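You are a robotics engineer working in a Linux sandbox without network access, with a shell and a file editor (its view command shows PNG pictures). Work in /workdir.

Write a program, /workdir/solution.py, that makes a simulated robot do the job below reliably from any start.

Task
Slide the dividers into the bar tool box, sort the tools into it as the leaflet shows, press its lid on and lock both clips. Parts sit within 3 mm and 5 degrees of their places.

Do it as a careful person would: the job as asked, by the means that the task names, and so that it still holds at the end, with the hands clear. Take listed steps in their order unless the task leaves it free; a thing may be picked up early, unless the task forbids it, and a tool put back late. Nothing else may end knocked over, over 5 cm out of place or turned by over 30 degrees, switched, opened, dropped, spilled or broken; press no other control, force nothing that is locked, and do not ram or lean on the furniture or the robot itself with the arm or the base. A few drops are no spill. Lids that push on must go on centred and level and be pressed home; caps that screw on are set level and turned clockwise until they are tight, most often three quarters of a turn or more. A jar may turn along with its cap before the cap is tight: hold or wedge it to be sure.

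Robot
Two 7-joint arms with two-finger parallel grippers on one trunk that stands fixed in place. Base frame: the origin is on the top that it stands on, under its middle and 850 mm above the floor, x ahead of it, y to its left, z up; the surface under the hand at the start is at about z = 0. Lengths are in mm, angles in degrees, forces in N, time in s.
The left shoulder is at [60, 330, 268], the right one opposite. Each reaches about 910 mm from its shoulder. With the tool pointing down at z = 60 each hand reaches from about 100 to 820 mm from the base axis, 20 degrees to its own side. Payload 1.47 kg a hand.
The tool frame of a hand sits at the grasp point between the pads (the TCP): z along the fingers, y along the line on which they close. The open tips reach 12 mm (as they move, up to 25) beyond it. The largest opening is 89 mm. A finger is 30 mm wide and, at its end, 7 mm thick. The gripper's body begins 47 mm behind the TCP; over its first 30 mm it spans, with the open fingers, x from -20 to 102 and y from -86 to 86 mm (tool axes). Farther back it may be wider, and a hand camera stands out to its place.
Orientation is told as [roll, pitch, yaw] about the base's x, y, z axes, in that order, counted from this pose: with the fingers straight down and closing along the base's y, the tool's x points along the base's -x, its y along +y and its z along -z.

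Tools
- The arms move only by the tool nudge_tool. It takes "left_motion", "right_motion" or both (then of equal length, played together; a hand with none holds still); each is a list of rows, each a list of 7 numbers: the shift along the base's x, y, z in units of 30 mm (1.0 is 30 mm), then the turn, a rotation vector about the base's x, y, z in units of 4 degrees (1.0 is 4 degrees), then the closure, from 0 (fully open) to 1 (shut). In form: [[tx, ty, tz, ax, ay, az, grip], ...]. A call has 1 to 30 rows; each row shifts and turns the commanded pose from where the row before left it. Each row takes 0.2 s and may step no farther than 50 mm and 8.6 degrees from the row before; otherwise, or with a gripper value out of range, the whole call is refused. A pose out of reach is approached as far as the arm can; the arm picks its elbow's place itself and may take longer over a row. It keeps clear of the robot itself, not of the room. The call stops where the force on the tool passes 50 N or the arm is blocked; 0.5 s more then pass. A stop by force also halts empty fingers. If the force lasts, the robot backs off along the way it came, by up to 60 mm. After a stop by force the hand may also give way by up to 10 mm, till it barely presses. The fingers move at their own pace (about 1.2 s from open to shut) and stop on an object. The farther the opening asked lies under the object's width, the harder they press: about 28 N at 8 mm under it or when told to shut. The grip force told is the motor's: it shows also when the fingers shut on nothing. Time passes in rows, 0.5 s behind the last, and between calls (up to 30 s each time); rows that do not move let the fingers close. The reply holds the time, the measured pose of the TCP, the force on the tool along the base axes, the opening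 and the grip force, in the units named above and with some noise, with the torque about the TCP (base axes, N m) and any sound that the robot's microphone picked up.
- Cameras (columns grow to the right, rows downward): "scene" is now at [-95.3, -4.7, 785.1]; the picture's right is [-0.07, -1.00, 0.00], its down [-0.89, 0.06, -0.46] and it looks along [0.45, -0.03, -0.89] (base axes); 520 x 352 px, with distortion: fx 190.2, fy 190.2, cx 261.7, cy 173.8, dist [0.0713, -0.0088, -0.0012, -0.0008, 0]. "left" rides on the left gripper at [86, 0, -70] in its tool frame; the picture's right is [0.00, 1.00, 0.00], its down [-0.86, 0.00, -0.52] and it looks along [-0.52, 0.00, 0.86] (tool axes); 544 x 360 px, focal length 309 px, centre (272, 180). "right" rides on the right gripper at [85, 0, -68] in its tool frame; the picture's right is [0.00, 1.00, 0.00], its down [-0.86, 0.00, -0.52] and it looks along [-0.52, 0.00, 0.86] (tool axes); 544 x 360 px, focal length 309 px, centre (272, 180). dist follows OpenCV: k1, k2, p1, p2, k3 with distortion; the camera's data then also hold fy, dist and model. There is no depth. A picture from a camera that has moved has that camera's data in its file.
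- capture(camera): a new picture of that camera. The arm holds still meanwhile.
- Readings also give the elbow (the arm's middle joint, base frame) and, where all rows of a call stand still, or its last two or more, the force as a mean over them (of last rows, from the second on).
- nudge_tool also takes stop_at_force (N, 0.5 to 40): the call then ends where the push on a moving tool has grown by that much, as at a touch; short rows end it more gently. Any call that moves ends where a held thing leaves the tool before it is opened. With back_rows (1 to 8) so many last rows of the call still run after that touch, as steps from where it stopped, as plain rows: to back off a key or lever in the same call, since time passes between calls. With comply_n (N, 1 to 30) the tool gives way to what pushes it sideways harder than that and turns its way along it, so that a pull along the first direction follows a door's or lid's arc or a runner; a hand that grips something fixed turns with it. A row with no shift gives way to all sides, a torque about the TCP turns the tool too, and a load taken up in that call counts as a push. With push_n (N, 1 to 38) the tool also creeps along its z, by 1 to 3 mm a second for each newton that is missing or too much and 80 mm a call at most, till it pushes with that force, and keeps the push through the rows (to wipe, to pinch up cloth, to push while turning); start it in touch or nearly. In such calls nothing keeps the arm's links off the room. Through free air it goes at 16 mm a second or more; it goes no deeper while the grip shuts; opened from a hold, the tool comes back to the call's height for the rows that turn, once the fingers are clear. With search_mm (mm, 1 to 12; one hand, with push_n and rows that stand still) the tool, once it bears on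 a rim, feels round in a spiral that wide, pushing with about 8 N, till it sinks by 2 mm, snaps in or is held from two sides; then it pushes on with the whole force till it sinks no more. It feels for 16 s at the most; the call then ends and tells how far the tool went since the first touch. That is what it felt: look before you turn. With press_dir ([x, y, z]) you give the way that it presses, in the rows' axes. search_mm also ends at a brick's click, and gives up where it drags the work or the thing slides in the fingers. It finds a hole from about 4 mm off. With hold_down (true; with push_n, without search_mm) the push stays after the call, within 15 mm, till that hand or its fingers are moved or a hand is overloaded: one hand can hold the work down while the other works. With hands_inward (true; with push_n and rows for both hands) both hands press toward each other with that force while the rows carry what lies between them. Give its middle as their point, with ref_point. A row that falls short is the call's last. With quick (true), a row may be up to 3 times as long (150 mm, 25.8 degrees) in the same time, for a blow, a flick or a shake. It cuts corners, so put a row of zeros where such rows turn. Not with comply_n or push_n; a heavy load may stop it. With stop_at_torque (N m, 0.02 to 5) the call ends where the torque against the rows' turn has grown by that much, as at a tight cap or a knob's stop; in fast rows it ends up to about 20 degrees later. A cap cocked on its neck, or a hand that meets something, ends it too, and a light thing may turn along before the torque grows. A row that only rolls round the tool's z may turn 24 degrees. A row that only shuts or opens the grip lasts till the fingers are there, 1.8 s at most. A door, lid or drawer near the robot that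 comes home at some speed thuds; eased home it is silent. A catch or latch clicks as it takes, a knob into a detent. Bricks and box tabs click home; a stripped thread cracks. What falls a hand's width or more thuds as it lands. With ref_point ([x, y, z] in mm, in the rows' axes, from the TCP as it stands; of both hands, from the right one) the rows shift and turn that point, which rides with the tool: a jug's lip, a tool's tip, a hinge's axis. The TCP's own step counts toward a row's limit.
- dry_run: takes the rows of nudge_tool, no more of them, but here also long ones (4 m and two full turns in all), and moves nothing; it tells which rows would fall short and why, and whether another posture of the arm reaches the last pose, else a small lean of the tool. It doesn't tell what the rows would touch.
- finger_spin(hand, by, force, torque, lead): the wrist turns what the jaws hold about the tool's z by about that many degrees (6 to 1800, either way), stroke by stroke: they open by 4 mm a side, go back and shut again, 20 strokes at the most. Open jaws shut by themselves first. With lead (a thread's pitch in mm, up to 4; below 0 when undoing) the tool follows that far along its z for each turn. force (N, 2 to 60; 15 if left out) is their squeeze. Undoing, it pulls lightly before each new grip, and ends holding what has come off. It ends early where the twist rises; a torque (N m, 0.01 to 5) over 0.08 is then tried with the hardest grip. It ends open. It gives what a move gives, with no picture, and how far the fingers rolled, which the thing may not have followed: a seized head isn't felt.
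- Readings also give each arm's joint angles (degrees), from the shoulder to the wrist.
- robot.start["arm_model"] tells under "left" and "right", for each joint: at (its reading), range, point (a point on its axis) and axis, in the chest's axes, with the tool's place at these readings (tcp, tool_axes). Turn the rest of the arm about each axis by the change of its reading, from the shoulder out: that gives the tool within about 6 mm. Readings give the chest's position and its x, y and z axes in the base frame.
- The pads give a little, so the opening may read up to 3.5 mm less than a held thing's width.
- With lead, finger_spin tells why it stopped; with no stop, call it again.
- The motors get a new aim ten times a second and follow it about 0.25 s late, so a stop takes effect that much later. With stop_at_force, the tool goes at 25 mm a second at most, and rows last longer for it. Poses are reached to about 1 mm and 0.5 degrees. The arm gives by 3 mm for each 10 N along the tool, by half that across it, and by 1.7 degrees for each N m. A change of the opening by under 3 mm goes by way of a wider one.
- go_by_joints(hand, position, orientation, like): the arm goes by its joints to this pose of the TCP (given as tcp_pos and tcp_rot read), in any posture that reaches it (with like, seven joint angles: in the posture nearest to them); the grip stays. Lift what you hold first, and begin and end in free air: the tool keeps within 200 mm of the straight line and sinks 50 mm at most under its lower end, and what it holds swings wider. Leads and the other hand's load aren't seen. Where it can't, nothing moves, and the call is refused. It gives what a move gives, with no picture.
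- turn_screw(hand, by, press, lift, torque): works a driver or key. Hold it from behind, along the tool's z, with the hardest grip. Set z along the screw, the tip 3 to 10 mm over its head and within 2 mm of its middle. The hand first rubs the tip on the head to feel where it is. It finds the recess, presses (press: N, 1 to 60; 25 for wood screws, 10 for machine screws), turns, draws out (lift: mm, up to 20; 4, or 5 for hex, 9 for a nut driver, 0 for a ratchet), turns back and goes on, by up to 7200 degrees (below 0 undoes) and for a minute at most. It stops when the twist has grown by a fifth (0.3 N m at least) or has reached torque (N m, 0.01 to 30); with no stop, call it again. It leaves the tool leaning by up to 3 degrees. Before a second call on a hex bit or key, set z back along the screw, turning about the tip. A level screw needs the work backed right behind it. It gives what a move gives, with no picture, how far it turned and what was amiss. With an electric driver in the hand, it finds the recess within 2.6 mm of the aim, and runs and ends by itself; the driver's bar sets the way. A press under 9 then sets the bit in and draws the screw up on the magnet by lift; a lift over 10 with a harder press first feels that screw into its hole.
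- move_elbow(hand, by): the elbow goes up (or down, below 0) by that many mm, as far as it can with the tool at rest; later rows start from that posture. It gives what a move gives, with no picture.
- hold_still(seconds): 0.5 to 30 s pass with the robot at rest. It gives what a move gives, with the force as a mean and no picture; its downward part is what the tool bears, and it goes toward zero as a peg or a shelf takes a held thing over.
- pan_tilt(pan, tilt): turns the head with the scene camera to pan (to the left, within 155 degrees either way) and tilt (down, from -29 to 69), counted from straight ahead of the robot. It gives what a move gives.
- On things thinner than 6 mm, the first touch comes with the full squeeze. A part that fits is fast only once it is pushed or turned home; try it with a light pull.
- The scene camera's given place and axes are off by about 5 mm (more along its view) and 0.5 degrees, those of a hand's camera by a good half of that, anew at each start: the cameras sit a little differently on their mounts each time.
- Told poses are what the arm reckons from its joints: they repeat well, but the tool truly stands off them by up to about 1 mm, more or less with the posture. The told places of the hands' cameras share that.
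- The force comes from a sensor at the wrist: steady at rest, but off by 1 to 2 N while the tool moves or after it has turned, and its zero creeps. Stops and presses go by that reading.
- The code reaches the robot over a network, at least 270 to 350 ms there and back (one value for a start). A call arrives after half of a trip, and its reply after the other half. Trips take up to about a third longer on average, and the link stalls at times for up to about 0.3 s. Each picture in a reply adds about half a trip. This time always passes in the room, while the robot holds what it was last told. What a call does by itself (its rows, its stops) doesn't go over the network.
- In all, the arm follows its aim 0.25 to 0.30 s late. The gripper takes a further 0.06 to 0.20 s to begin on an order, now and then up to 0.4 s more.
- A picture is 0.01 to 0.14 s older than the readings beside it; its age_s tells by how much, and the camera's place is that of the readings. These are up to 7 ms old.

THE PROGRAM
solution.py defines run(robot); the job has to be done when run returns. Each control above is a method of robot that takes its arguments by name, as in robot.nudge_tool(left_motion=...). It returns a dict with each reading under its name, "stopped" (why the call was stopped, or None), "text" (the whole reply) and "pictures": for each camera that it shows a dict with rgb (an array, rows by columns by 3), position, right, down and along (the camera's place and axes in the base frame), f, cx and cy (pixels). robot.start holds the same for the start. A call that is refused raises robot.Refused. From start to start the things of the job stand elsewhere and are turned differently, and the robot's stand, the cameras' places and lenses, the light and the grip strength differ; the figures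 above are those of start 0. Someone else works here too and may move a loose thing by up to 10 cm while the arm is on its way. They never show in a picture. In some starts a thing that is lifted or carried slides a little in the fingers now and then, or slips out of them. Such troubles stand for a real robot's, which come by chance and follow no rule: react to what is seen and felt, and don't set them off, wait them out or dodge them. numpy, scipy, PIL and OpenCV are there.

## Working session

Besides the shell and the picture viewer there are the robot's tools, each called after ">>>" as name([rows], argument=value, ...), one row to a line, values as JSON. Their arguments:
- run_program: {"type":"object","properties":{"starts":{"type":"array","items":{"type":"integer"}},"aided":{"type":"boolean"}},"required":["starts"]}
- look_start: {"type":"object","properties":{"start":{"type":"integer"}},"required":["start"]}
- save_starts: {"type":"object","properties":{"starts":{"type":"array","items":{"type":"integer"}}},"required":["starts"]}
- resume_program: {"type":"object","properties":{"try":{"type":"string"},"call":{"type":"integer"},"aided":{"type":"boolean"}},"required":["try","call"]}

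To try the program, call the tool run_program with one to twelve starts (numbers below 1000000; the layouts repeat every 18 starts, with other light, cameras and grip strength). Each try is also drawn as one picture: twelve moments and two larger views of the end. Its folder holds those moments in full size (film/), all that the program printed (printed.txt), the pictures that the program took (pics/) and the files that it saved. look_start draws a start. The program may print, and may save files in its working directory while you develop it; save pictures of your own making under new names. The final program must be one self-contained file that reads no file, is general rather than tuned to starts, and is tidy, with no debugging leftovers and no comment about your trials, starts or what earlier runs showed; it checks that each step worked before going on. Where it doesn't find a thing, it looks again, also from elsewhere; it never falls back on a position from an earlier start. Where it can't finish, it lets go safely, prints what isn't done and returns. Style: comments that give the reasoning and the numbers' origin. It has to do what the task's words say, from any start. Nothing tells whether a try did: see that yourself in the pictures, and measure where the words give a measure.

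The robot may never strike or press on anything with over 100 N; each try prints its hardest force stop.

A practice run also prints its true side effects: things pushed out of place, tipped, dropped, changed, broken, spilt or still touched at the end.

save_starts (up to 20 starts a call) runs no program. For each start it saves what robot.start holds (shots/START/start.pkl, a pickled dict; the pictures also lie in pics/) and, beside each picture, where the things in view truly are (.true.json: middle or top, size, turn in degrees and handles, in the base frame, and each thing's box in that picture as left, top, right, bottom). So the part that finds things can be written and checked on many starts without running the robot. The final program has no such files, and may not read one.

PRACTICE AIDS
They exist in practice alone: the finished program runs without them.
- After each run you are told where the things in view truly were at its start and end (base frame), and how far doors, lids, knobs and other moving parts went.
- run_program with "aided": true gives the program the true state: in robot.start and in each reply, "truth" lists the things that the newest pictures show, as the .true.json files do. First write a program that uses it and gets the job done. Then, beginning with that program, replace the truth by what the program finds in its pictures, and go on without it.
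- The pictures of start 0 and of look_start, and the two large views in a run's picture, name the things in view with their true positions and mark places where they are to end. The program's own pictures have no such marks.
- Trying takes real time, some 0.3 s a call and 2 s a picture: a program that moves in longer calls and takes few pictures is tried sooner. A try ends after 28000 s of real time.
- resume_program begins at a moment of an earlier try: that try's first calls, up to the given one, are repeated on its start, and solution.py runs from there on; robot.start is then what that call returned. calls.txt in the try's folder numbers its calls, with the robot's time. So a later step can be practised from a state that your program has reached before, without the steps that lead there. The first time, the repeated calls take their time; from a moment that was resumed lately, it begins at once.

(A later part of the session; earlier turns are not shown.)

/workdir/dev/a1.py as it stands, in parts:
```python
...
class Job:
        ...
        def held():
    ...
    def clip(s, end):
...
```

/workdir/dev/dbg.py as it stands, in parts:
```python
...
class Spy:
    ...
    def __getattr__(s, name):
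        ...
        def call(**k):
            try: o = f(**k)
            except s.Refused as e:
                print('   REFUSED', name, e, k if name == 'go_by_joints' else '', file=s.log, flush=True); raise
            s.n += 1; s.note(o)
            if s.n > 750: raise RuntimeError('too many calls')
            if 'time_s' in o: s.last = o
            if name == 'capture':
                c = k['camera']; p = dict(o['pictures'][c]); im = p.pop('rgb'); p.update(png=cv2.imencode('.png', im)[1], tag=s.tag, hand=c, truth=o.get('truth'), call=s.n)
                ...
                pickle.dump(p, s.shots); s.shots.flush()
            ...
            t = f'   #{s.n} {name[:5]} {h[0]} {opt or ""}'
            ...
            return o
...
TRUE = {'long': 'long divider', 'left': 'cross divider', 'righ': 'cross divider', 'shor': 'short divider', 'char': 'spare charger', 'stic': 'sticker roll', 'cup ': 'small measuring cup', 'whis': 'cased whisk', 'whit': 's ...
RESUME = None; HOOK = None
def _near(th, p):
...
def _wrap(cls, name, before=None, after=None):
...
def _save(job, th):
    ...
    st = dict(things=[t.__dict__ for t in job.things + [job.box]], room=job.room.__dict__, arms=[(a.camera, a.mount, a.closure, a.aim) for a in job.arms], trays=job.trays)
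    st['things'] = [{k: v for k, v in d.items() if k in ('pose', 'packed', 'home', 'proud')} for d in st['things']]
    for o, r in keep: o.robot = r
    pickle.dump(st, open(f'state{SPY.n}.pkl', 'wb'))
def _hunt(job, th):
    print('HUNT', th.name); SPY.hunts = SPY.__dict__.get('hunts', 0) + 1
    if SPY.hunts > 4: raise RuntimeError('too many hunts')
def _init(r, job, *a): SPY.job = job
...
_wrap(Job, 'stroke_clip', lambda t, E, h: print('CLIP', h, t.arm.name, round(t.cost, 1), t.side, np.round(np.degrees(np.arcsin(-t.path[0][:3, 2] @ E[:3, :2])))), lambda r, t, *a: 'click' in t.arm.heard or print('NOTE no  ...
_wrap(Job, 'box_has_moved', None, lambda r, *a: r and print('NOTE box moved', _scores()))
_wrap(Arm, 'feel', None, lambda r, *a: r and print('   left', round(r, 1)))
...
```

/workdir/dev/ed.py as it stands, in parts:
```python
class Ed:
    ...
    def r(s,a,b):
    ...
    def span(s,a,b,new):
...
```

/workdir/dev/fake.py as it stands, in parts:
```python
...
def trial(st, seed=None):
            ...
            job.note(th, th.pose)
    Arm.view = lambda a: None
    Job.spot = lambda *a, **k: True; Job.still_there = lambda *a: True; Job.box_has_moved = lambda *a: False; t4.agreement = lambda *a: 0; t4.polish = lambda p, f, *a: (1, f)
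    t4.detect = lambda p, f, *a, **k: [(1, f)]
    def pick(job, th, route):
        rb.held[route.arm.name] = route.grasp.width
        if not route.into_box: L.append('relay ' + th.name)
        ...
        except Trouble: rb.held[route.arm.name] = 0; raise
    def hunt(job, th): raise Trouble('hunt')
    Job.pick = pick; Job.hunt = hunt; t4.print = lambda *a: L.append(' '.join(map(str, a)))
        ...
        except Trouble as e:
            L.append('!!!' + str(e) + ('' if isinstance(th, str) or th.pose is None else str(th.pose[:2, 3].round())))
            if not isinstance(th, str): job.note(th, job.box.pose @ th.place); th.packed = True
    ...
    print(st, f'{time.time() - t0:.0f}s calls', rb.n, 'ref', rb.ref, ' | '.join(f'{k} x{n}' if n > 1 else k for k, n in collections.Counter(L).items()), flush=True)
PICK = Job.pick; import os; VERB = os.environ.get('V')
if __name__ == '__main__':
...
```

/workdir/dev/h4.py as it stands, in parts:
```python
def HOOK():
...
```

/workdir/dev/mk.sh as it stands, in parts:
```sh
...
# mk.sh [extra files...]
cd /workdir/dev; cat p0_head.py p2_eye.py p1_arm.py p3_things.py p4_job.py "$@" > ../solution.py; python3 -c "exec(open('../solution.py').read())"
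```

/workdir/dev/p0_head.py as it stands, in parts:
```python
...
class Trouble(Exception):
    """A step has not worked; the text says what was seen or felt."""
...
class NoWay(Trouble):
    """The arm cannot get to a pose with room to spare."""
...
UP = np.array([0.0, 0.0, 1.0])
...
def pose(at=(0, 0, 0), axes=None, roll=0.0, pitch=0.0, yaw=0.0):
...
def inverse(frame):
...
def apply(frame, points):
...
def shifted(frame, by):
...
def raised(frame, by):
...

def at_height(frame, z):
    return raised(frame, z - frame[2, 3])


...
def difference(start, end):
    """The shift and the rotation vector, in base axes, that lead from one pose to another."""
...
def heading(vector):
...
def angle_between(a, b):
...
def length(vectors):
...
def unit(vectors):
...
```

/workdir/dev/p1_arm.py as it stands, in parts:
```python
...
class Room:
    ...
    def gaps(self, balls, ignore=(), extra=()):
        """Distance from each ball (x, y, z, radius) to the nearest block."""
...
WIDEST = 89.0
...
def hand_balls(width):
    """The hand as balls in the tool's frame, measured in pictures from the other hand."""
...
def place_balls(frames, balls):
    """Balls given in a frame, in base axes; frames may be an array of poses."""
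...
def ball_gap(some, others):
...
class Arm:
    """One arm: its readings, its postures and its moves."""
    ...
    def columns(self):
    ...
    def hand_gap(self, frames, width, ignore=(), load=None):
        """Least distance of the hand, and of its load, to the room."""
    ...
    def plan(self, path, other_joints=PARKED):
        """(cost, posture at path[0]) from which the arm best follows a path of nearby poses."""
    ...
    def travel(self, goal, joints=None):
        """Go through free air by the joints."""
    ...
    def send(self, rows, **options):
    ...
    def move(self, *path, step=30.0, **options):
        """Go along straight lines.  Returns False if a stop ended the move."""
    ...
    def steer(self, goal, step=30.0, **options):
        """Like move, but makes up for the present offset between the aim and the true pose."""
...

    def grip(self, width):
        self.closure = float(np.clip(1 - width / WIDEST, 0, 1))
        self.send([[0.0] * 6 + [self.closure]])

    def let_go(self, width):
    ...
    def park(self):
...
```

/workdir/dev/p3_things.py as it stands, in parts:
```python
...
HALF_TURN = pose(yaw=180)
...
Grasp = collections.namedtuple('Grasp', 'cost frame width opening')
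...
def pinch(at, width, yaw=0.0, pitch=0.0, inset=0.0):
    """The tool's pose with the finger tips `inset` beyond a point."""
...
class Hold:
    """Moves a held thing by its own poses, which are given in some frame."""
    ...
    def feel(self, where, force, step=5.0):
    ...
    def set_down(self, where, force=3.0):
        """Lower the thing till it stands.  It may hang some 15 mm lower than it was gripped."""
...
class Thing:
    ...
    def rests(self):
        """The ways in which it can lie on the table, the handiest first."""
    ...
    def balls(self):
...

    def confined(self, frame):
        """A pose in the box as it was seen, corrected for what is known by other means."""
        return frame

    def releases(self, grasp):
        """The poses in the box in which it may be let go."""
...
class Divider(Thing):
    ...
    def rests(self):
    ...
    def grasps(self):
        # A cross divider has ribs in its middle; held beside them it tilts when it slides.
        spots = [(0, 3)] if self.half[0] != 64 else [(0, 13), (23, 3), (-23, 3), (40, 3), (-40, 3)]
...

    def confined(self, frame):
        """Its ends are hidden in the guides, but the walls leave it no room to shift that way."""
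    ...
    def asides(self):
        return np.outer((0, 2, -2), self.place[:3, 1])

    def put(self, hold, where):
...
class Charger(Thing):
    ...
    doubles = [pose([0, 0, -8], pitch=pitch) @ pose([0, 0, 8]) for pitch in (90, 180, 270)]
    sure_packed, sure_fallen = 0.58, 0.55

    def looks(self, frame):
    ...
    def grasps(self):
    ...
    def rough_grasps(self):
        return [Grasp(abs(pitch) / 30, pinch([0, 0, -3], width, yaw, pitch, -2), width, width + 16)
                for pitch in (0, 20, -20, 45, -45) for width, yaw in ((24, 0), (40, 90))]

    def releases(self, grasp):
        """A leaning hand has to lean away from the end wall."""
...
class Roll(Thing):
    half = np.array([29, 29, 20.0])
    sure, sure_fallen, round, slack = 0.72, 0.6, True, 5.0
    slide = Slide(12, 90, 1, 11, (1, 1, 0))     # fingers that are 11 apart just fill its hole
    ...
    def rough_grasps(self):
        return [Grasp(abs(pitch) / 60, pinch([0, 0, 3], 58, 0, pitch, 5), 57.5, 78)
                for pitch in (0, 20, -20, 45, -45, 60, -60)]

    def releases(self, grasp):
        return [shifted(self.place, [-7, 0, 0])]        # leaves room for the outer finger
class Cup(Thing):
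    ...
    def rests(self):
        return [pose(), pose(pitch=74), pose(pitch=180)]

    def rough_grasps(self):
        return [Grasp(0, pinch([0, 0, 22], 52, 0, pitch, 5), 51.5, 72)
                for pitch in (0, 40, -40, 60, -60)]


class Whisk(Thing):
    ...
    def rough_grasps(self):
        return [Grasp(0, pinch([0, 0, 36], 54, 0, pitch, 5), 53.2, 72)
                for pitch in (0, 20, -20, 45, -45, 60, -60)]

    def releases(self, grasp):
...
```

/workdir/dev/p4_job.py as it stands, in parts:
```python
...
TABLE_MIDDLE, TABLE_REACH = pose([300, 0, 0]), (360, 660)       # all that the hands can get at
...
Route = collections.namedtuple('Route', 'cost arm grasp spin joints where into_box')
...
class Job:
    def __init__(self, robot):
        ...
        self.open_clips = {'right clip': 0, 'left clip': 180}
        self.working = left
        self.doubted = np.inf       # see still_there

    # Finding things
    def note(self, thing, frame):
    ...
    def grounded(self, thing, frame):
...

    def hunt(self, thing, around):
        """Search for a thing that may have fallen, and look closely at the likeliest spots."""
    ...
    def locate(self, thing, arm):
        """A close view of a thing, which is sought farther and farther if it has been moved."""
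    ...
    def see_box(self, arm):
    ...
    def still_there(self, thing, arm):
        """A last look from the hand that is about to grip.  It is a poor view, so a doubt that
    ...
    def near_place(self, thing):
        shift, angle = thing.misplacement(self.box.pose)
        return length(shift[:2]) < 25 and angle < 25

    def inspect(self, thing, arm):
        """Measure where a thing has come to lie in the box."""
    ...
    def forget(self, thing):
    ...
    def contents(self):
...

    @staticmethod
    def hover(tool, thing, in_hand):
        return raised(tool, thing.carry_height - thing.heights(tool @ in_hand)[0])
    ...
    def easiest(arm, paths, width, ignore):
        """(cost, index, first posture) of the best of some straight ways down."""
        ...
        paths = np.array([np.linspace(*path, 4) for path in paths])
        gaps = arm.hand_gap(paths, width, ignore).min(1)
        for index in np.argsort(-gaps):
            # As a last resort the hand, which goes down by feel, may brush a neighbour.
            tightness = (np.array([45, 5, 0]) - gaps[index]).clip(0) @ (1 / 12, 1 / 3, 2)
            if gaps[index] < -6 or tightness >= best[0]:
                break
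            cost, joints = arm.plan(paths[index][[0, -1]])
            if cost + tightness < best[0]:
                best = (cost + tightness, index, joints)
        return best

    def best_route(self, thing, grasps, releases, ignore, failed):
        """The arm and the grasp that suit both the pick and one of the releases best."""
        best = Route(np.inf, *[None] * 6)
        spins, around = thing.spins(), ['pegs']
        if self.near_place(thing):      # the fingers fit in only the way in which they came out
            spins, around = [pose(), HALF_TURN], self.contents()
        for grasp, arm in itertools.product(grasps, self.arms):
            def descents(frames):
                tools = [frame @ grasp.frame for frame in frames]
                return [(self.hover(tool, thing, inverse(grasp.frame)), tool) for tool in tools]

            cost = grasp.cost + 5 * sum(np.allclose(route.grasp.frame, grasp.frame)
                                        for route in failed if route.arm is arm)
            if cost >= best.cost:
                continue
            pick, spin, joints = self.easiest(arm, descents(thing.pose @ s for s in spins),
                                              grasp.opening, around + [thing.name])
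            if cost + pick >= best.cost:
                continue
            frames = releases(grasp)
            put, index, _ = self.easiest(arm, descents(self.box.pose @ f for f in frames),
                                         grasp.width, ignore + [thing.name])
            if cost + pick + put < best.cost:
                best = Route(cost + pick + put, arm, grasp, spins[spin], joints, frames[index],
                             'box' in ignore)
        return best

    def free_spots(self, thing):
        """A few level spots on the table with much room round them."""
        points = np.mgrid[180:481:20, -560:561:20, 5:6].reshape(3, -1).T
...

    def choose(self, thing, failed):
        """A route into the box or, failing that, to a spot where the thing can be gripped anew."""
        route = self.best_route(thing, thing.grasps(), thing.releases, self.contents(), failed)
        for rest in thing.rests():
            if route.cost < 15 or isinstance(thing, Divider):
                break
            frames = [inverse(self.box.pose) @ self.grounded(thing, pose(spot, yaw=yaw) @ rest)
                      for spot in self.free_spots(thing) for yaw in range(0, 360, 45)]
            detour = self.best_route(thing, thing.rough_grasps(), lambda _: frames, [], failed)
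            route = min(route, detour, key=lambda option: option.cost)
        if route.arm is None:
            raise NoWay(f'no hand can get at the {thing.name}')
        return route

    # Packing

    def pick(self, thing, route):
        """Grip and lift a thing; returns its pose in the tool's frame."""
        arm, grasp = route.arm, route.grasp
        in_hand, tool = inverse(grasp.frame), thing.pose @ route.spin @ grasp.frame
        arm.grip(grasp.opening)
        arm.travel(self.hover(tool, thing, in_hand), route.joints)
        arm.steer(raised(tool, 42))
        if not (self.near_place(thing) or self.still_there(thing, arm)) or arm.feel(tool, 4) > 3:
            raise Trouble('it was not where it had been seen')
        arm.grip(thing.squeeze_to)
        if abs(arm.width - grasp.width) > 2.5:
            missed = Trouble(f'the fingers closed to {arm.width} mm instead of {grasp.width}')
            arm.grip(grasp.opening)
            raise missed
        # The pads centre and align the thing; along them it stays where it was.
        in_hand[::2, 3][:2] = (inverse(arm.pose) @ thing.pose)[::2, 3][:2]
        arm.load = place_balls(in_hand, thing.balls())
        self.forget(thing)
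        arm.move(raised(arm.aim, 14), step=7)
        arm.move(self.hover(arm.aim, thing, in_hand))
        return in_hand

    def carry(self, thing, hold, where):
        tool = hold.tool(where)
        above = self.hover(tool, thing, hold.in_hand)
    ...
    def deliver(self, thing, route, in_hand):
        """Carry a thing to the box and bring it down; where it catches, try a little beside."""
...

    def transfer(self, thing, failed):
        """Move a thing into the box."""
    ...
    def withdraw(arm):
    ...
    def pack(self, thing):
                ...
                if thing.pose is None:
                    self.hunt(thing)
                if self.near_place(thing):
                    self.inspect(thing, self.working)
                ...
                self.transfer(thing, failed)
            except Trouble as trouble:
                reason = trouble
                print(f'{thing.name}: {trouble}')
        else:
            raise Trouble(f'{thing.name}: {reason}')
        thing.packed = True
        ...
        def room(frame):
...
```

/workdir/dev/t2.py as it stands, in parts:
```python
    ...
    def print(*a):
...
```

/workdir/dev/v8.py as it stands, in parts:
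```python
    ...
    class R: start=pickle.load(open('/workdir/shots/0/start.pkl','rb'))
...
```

```bash
cd /workdir/dev; python3 - <<'E'
from ed import Ed
with Ed('p3_things.py') as e:
    e.r("0.58, 0.55\n","0.58, 0.52\n"); e.r("0.72, 0.6, True","0.72, 0.7, True")
    e.span("        # A cross divider has ribs in its middle;","    def confined(self, frame):\n        \"\"\"Its ends",'''        """Best by its middle, even on a rib: held beside that it tilts when it slides."""
        spots = [(x, 13 if x in self.ribs else 3) for x in (0, 14, -14, 23, -23, 40, -40)
                 if abs(x) < self.half[0] - 20 and not any(0 < abs(x - r) < 22 for r in self.ribs)]
        return [Grasp(abs(pitch) / 15 + shallow / 7 + abs(x) / 12,
                      pinch([x, 0, 10.5 - width + shallow], width, 0, pitch), width, width + 14)
                for x, width in spots for shallow in (0, 7) for pitch in (0, 20, -20)
                if not (x and pitch)]

    def rough_grasps(self):
        """Lying flat, it is taken by its long edges, away from where the other hand will grip."""
        spots = (30,) if self.half[0] < 60 else (48, 28) if self.half[0] < 100 else (60, 90, 30)
        return [Grasp(rank + (7 - inset) / 4 + abs(pitch) / 10,
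                      pose([end * x, 0, 0], roll=90) @ pinch([0, 0, 0], 55, yaw, pitch, inset),
                      54.3, 66)
                for rank, x in enumerate(spots) for end in (1, -1) for yaw in (0, 180)
                for pitch, inset in ((0, 7), (0, 4.5), (0, 1.2), (20, 1), (-20, 1))]

''')
    e.r("""        return np.outer((0, 2, -2), self.place[:3, 1])
""","""        return [self.place[:3, :2] @ by for by in ((0, 0), (0, 2), (0, -2), (3, 0), (-3, 0))]
""")
    e.r("""        return [Grasp(0, pinch([0, 0, 22], 52, 0, pitch, 5), 51.5, 72)
                for pitch in (0, 40, -40, 60, -60)]
""","""        return [Grasp((72 - opening) / 10, pinch([0, 0, z], 52, 0, side * pitch, 5), 51.5, opening)
                for pitch, z in ((0, 20), (40, 20), (60, 18), (80, 16), (115, 12), (150, 9))
                for side in (1, -1) for opening in (72, 60)]
""")
    e.r("""        return [pose(), pose(pitch=74), pose(pitch=180)]
""","""        return [pose(), pose(pitch=74), pose(pitch=90), pose(pitch=180)]
""")
    e.r("""        return [Grasp(abs(pitch) / 60, pinch([0, 0, 3], 58, 0, pitch, 5), 57.5, 78)
                for pitch in (0, 20, -20, 45, -45, 60, -60)]
""","""        return [Grasp(abs(pitch) / 60, pinch([0, 0, 3], 58, 0, pitch, 5), 57.5, 78)
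                for pitch in (0, 20, -20, 45, -45, 60, -60)] + self.grasps() + [
            Grasp(1, pose(pitch=90) @ pinch([0, 0, 8], 40, 90), 39.5, 54)]
""")
    e.r("""                for pitch in (0, 20, -20, 45, -45) for width, yaw in ((24, 0), (40, 90))]""","""                for pitch in (0, 20, -20, 45, -45, 90, -90) for width, yaw in ((24, 0), (40, 90))]""")
    e.r("""        return [Grasp(0, pinch([0, 0, 36], 54, 0, pitch, 5), 53.2, 72)
                for pitch in (0, 20, -20, 45, -45, 60, -60)]
""","""        return [Grasp(0, pinch([0, 0, z], 54, 0, side * pitch, 5), 53.2, 68) for side in (1, -1)
                for pitch, z in ((0, 36), (20, 36), (45, 36), (60, 36), (90, 0), (130, -30))]
""")
with Ed('p1_arm.py') as e:
    e.r("""    def grip(self, width):
        self.closure = float(np.clip(1 - width / WIDEST, 0, 1))
        self.send([[0.0] * 6 + [self.closure]])
""","""    def grip(self, width, yielding=False):
        self.closure = float(np.clip(1 - width / WIDEST, 0, 1))
        if yielding:
            self.send([[0.0] * 6 + [self.closure]] * 12, comply_n=3)
            self.aim = self.pose
        else:
            self.send([[0.0] * 6 + [self.closure]])
""")
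with Ed('p0_head.py') as e:
    e.r("""def at_height(""",'''def backed(tool, by):
    return tool @ pose(-UP * by)


def at_height(''')
with Ed('p4_job.py') as e:
    e.span("        gaps = arm.hand_gap(paths, width, ignore).min(1)","    def free_spots",'''        gaps = arm.hand_gap(paths, width, ignore).min(1)
        askew = abs(paths[:, -1, 2, 1])         # the slope of the line on which the fingers close
        tightness = ((45, 5, 0) - gaps[:, None]).clip(0) @ (1 / 12, 1 / 3, 2) + 20 * askew ** 2
        # As a last resort the hand, which goes down by feel, may brush a neighbour.
        tightness[(gaps < -6) | (askew > 0.7)] = np.inf
        for index in np.argsort(tightness):
            if tightness[index] >= best[0]:
                break
            cost, joints = arm.plan(paths[index][[0, -1]])
            if cost + tightness[index] < best[0]:
                best = (cost + tightness[index], index, joints)
        return best

    def descents(self, thing, grasp, frames):
        tools = [frame @ grasp.frame for frame in frames]
        return [(self.hover(tool, thing, inverse(grasp.frame)), tool) for tool in tools]

    def best_release(self, thing, arm, grasp, spots=None):
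        """(cost, pose in the box's frame) to let go at one of some spots, or else in its place."""
        if spots == []:
            return 0.0, None
        frames, ignore = (spots, []) if spots else (thing.releases(grasp), self.contents())
        cost, index, _ = self.easiest(arm, self.descents(thing, grasp, self.box.pose @ frames),
                                      grasp.width, ignore + [thing.name])
        return cost, frames[index or 0]

    def best_route(self, thing, grasps, failed, spots=None):
        """The arm and the grasp that suit both the pick and the release best."""
        best = Route(np.inf, *[None] * 6)
        spins, around = thing.spins(), [] if thing.fallen else ['pegs']
        if self.near_place(thing):      # the fingers fit in only the way in which they came out
            spins, around = [pose(), HALF_TURN], self.contents()
        for grasp, arm in itertools.product(grasps, self.arms):
            cost = grasp.cost + 3 * sum(np.allclose(route.grasp.frame, grasp.frame)
                                        for route in failed if route.arm is arm)
            if cost >= best.cost:
                continue
            pick, spin, joints = self.easiest(arm, self.descents(thing, grasp, thing.pose @ spins),
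                                              grasp.opening, around + [thing.name])
            if cost + pick >= best.cost:
                continue
            put, where = self.best_release(thing, arm, grasp, spots)
            if cost + pick + put < best.cost:
                best = Route(cost + pick + put, arm, grasp, spins[spin], joints, where,
                             spots is None)
        return best

''')
    e.span("    def choose(self","    def carry(self",'''    def choose(self, thing, failed):
        """A route into the box or, failing that, to a spot where the thing can be gripped anew."""
        routes = [self.best_route(thing, thing.grasps(), failed)]
        for rank, rest in enumerate(thing.rests()):
            if routes[-1].cost < 15 + 6 * rank:
                break
            # A divider would fall over again, so it is passed to the other hand instead.
            spots = [] if isinstance(thing, Divider) else [
                inverse(self.box.pose) @ self.grounded(thing, pose(spot, yaw=yaw) @ rest)
                for spot in self.free_spots(thing) for yaw in range(0, 360, 45)]
            if spots or isinstance(thing, Divider):
                detour = self.best_route(thing, thing.rough_grasps(), failed, spots)
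                routes.append(detour._replace(cost=detour.cost + 6 * rank))
        route = min(routes, key=lambda option: option.cost)
        if route.arm is None:
            raise NoWay(f'no hand can get at the {thing.name}')
        return route

    # Packing

    @staticmethod
    def close_on(thing, arm, grasp, yielding=False):
        """Grip a thing; returns its pose in the tool's frame."""
        arm.grip(thing.squeeze_to, yielding)
        if abs(arm.width - grasp.width) > 2.5:
            missed = Trouble(f'the fingers closed to {arm.width} mm instead of {grasp.width}')
            arm.grip(grasp.opening)
            raise missed
        # The pads centre and align the thing; along them it stays where it was.
        in_hand = inverse(grasp.frame)
        in_hand[[0, 2], 3] = (inverse(arm.pose) @ thing.pose)[[0, 2], 3]
        arm.load = place_balls(in_hand, thing.balls())
        return in_hand

    def pick(self, thing, route):
        """Grip and lift a thing; returns its pose in the tool's frame."""
        arm, grasp = route.arm, route.grasp
        tool = thing.pose @ route.spin @ grasp.frame
        arm.grip(grasp.opening)
        arm.travel(self.hover(tool, thing, inverse(grasp.frame)), route.joints)
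        arm.steer(shifted(tool, 42 * unit(UP - tool[2, 1] * tool[:3, 1])))     # along the pads
        there = thing.fallen or self.near_place(thing) or self.still_there(thing, arm)
        thing.seen_by = None
        if not there or arm.feel(tool, 4) > (6 if thing.fallen else 3):
            raise Trouble('it was not where it had been seen')
        in_hand = self.close_on(thing, arm, grasp)
        self.forget(thing)
        thing.fallen = False
        arm.move(raised(arm.aim, 14), step=7)
        arm.move(self.hover(arm.aim, thing, in_hand))
        return in_hand

    def hand_over(self, thing, giver, in_hand):
        """Pass a thing to the other hand; the two lean toward each other at a right angle."""
        taker, options = giver.other, []
        for x, yaw, flip in itertools.product((400, 330), (0, 30, -30), thing.spins()):
            meeting = pose([x, 0, 270], yaw=yaw, roll=45 * giver.side) @ flip
            offer = meeting @ inverse(in_hand)
            cost, offering = giver.plan([offer, backed(offer, 70)])
            if offer[2, 2] > 0 or not np.isfinite(cost):
                continue
            for grasp, spin in itertools.product(thing.grasps(), thing.spins()):
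                tool = meeting @ spin @ grasp.frame
                gap = ball_gap(place_balls(tool, hand_balls(30)), place_balls(offer, hand_balls(62)))
                if gap > 4 and taker.hand_gap(np.array([tool, offer]), 62).min() > 25:
                    reach, joints = taker.plan([backed(tool, 90)], offering)
                    put, where = self.best_release(thing, taker, grasp)
                    total = cost + grasp.cost + reach + put + max(20 - gap, 0) / 3
                    options.append((Route(total, taker, grasp._replace(opening=30), spin, joints,
                                          where, True), offer, offering))
        route, offer, offering = min(options, key=lambda option: option[0].cost, default=[None] * 3)
        if not options or not np.isfinite(route.cost):
            raise NoWay('the hands find no place to meet')
        giver.travel(offer, offering)
        thing.pose = giver.pose @ in_hand
        tool = thing.pose @ route.spin @ route.grasp.frame
        leaving = taker
        try:
            taker.grip(route.grasp.opening)
            taker.travel(backed(tool, 90), route.joints)
            if taker.feel(tool, 3) > 3:
                raise Trouble('the hands did not meet')
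            in_hand = self.close_on(thing, taker, route.grasp, yielding=True)
            giver.let_go(62)
            leaving = giver
        finally:
            self.forget(thing)
            leaving.move(backed(leaving.aim, 70), step=15)
            leaving.park()
        return route, in_hand

''')
    e.span("    def transfer(self","    @staticmethod\n    def withdraw",'''    def prepare(self, thing, failed):
        """Choose a route, and have its arm look at the box and at the thing."""
        for _ in range(4):
            try:
                route = self.choose(thing, failed)
                arm = route.arm
            except NoWay:       # a closer look may show the room that seems to be lacking
                arm = self.arms[int(thing.pose[1, 3] < 0)]
                if thing.seen_by is not None:
                    thing.seen_by = None
                    raise
            if thing.seen_by is self.box.seen_by is arm:
                return route
            if self.near_place(thing):
                self.inspect(thing, arm)
                continue
            if self.box.seen_by is not arm:
                self.see_box(arm)
            self.locate(thing, arm)
        return self.choose(thing, failed)

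    def transfer(self, thing, failed):
        """Move a thing into the box, or a stage nearer to that."""
        route = first = self.prepare(thing, failed)
        origin = thing.pose @ route.spin
        try:
            route.arm.other.park()
            in_hand = self.pick(thing, route)
            try:
                if route.where is None:
                    route, in_hand = self.hand_over(thing, route.arm, in_hand)
                    origin = self.grounded(thing, pose(origin[:3, 3], yaw=heading(origin[:, 0])))
                if not route.into_box:
                    return self.put_down(thing, route, in_hand, self.box.pose @ route.where)
                self.deliver(thing, route, in_hand)
            except Trouble:
                if route.arm.load is not None:
                    self.put_down(thing, route, in_hand, origin)
                raise
            route.arm.let_go(route.arm.width + thing.slack)
            self.note(thing, self.box.pose @ thing.place)
        except Lost:
            thing.fallen = True
            self.lost_near = shifted(origin, difference(origin, route.arm.pose)[0] / 2)
            if length((route.arm.pose - self.box.pose)[:2, 3]) < 150:   # perhaps into its place
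                self.note(thing, self.box.pose @ thing.place)
            raise
        except Trouble:
            failed.append(first)
            raise
        finally:
            self.working = route.arm
            self.withdraw(route.arm)

    def put_down(self, thing, route, in_hand, where):
        """Set a thing down in a pose or, if there is no way to that, under the hand."""
        arm, hold = route.arm, Hold(route.arm, in_hand, np.eye(4))
        self.withdraw(arm)
        try:
            self.carry(thing, hold, where)
        except NoWay:
            where = self.grounded(thing, arm.pose @ in_hand)
        thing.fallen = not hold.set_down(where) or where[2, 2] < 0.99
        arm.let_go(route.grasp.opening)
        self.note(thing, where)

''')
    e.r("""        self.working = left
""","""        self.working = left
        self.lost_near = TABLE_MIDDLE
""")
    e.r("self.hunt(thing)\n","self.hunt(thing, self.lost_near)\n")
    e.r("""        return length(shift[:2]) < 25 and angle < 25
""","""        return max(length(shift), angle) < 6 if thing.fallen else max(length(shift[:2]), angle) < 25
""")
    e.r("""            except Trouble as trouble:
                reason = trouble
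""","""            except Trouble as trouble:
                if isinstance(trouble, Missing) and isinstance(reason, Missing):
                    raise
                reason = trouble
""")
with Ed('dbg.py') as e:
    e.r("def _hunt(job, th):","def _hunt(job, th, *a):")
    e.r("if k in ('pose', 'packed', 'home', 'proud')","if k in ('pose', 'packed', 'home', 'proud', 'fallen')")
    e.r("_wrap(Job, 'box_has_moved'","""def _exam(r, job, th, arm):
    x = r[1] is not None and _near(th, r[1][:3, 3])
    print('NOTE exam %.2f' % r[0], *((r[1][:3, 3].round().astype(int), 'err', (r[1][:3, 3] - x['centre']).round().astype(int), '%.0f/%d' % (angle_between(r[1][:3, 2], UP), x['tilt'])) if x else ()))
_wrap(Job, 'examine', None, _exam); _wrap(Job, 'hand_over', None, lambda r, *a: print('NOTE handed', r[0].arm.name, round(r[0].cost, 1), r[1][:3, 3]))
_wrap(Job, 'box_has_moved'""")
    e.r("if s.n > 750:","if s.n > MAXCALLS:"); e.r("SPY.hunts > 4","SPY.hunts > MAXHUNTS"); e.r("RESUME = None; HOOK = None","RESUME = None; HOOK = None; MAXCALLS = 900; MAXHUNTS = 5")
with Ed('fake.py') as e:
    e.r("def hunt(job, th): raise","def hunt(job, th, *a): raise")
    e.r("""    Arm.view = lambda a: None
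""","""    if os.environ.get('FALL'):
        rng = np.random.default_rng(int(os.environ['FALL']) * 100 + st); PK = Job.pack
        def pack(th):
            for _ in range(50):
                f = rng.uniform(0, .8); R = th.rests(); p = th.pose[:3, 3] * (1 - f) + f * job.box.pose[:3, 3] + rng.normal(0, 40, 3)
                F = job.grounded(th, pose(p, yaw=rng.uniform(0, 360)) @ R[rng.integers(min(1, len(R) - 1), len(R))])
                if job.room.gaps(place_balls(F, th.balls()), [th.name], job.arms[0].columns()).min() > 2: job.note(th, F); th.fallen = True; break
            return PK(job, th)
        job.pack = pack
    Job.examine = lambda job, th, arm: (1, th.pose)
    def close_on(th, arm, grasp, yielding=False):
        rb.held[arm.name] = grasp.width; return CLOSE(th, arm, grasp, yielding)
    Job.close_on = staticmethod(close_on)
    Arm.view = lambda a: None
""")
    e.span("        rb.held[route.arm.name] = route.grasp.width","    def hunt","""        if not route.into_box: L.append('relay ' + th.name if seed else th.name[:2] + '%.0f' % angle_between(th.pose[:3, 2], UP))
        return PICK(job, th, route)
""")
    e.r("PICK = Job.pick;","PICK = Job.pick; CLOSE = Job.close_on;")
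    e.r("str(th.pose[:2, 3].round())","str(apply(inverse(job.box.pose), th.pose[:3, 3]).round()) + '%.0f' % angle_between(th.pose[:3, 2], UP)")
E
(FALL=1 timeout 500 python3 fake.py 0 3 5 2>&1| uniq | cut -c1-450 | tail -8) & (FALL=1 timeout 500 python3 fake.py 8 9 13 2>&1| uniq | cut -c1-450 | tail -8); wait
```

```text
8 177s calls 651 ref 0 views 10 | lo90 | le90 | ri90 | sh90 | ch90 x12 | !!!charger: it does not stay in its place[  22. -201.   20.]90 | st90 | cu180 x12 | !!!cup 1: it does not stay in its place[ 245. -388.   24.]180 | cu90 | right clip: the right arm finds no clear way to [151.  80. 153.]
9 172s calls 494 ref 0 views 10 | le90 | ri90 | sh90 | ch90 | sticker roll: no hand can get at the sticker roll x12 | !!!sticker roll: no hand can get at the sticker roll[-198.  303.   29.]90 | cu90 x2 | cu180 x12 | !!!cup 3: it does not stay in its place[ -2. 379.  24.]180
0 305s calls 643 ref 0 views 10 | lo90 | le90 | ri90 | sh90 | ch90 | st90 | cu180 x24 | !!!cup 1: it does not stay in its place[-306.    7.   24.]180 | cu74 | !!!cup 3: it does not stay in its place[-286.   67.   24.]180
3 170s calls 551 ref 0 views 10 | le90 | ri90 | sh90 | ch90 | st90 | cu74 | cu180 x12 | !!!cup 3: it does not stay in its place[   6. -336.   24.]180 | bl0
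```

```bash
cd /workdir/dev; ls -la; wc -l p*.py dbg.py fake.py
```

```text
total 696
drwxr-xr-x 3 agent agent   4096 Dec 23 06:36 .
drwxr-xr-x 7 agent agent   4096 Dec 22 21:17 ..
-rw-r--r-- 1 agent agent  17117 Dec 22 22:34 a1.py
-rw-r--r-- 1 agent agent   1700 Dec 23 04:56 a2.py
-rw-r--r-- 1 agent agent   1394 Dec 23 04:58 a3.py
-rw-r--r-- 1 agent agent    898 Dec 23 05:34 a4.py
-rw-r--r-- 1 agent agent    760 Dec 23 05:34 a5.py
-rw-r--r-- 1 agent agent    679 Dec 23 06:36 a6.py
drwxr-xr-x 2 agent agent   4096 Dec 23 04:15 bak
-rw-r--r-- 1 agent agent   1970 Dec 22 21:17 base0.py
-rw-r--r-- 1 agent agent   1794 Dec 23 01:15 c1.py
-rw-r--r-- 1 agent agent   3292 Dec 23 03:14 c2.py
-rw-r--r-- 1 agent agent   2037 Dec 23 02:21 c3.py
-rw-r--r-- 1 agent agent  10732 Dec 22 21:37 cal1.pkl
-rw-r--r-- 1 agent agent   4094 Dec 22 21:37 cal1.py
-rw-r--r-- 1 agent agent   6109 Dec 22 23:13 cal18.pkl
-rw-r--r-- 1 agent agent 225075 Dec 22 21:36 cal2.pkl
-rw-r--r-- 1 agent agent   3632 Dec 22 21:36 cal2.py
-rw-r--r-- 1 agent agent   3069 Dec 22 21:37 cal3.py
-rw-r--r-- 1 agent agent   9135 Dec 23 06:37 dbg.py
-rw-r--r-- 1 agent agent   3296 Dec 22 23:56 dbg_old.py
-rw-r--r-- 1 agent agent    493 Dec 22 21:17 e1.py
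-rw-r--r-- 1 agent agent   1435 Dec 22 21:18 e2.py
-rw-r--r-- 1 agent agent   1084 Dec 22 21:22 e3.py
-rw-r--r-- 1 agent agent   2206 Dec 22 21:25 e4.py
-rw-r--r-- 1 agent agent    402 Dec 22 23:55 ed.py
-rw-r--r-- 1 agent agent   6292 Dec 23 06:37 fake.py
-rw-r--r-- 1 agent agent   2100 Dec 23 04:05 h1.py
-rw-r--r-- 1 agent agent    368 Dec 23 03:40 h2.py
-rw-r--r-- 1 agent agent     62 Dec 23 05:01 h3.py
-rw-r--r-- 1 agent agent   1928 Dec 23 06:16 h4.py
-rw-r--r-- 1 agent agent    852 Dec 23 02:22 jlib.py
-rw-r--r-- 1 agent agent   2581 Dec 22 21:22 kin0.py
-rwxr-xr-x 1 agent agent    375 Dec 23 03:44 lg
-rw-r--r-- 1 agent agent   1242 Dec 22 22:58 lib.py
-rwxr-xr-x 1 agent agent    184 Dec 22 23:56 mk.sh
-rw-r--r-- 1 agent agent   1656 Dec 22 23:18 models.py
-rwxr-xr-x 1 agent agent    608 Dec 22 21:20 mont.py
-rw-r--r-- 1 agent agent   3135 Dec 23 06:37 p0_head.py
-rw-r--r-- 1 agent agent  23527 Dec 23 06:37 p1_arm.py
-rw-r--r-- 1 agent agent  12518 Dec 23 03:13 p2_eye.py
-rw-r--r-- 1 agent agent  23833 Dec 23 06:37 p3_things.py
-rw-r--r-- 1 agent agent  42663 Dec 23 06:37 p4_job.py
-rwxr-xr-x 1 agent agent   1680 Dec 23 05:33 sum.py
-rw-r--r-- 1 agent agent    488 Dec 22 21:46 t1.py
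-rw-r--r-- 1 agent agent    837 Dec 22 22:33 t2.py
-rw-r--r-- 1 agent agent   1312 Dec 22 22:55 t3.py
-rw-r--r-- 1 agent agent   2164 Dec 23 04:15 t4.py
-rw-r--r-- 1 agent agent   2179 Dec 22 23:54 t5.py
-rw-r--r-- 1 agent agent    602 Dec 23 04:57 t6.py
-rw-r--r-- 1 agent agent  46137 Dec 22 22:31 truth18.pkl
-rw-r--r-- 1 agent agent   1397 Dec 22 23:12 v1.py
-rw-r--r-- 1 agent agent    817 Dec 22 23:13 v2.py
-rw-r--r-- 1 agent agent   1786 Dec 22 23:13 v3.py
-rw-r--r-- 1 agent agent   1970 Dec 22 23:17 v4.py
-rw-r--r-- 1 agent agent   1243 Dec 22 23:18 v5.py
-rw-r--r-- 1 agent agent   1112 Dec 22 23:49 v6.py
-rw-r--r-- 1 agent agent    869 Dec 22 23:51 v7.py
-rw-r--r-- 1 agent agent   2212 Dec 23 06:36 v8.py
-rw-r--r-- 1 agent agent   1298 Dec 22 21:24 viz.py
-rw-r--r-- 1 agent agent   1468 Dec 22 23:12 vlib.py
-rw-r--r-- 1 agent agent   2030 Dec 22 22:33 x0.py
-rw-r--r-- 1 agent agent   1076 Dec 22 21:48 x1.py
-rw-r--r-- 1 agent agent   1295 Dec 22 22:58 x10.py
-rw-r--r-- 1 agent agent   1865 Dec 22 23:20 x11.py
-rw-r--r-- 1 agent agent   1405 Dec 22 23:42 x12.py
-rw-r--r-- 1 agent agent   2935 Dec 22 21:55 x2.py
-rw-r--r-- 1 agent agent   2049 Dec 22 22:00 x3.py
-rw-r--r-- 1 agent agent   1661 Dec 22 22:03 x4.py
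-rw-r--r-- 1 agent agent   1235 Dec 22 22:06 x5.py
-rw-r--r-- 1 agent agent   1423 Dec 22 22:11 x6.py
-rw-r--r-- 1 agent agent   1420 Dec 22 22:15 x7.py
-rw-r--r-- 1 agent agent    718 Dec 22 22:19 x8.py
-rw-r--r-- 1 agent agent    840 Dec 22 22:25 x9.py
   116 p0_head.py
   451 p1_arm.py
   229 p2_eye.py
   519 p3_things.py
   868 p4_job.py
   116 dbg.py
    91 fake.py
  2390 total
```

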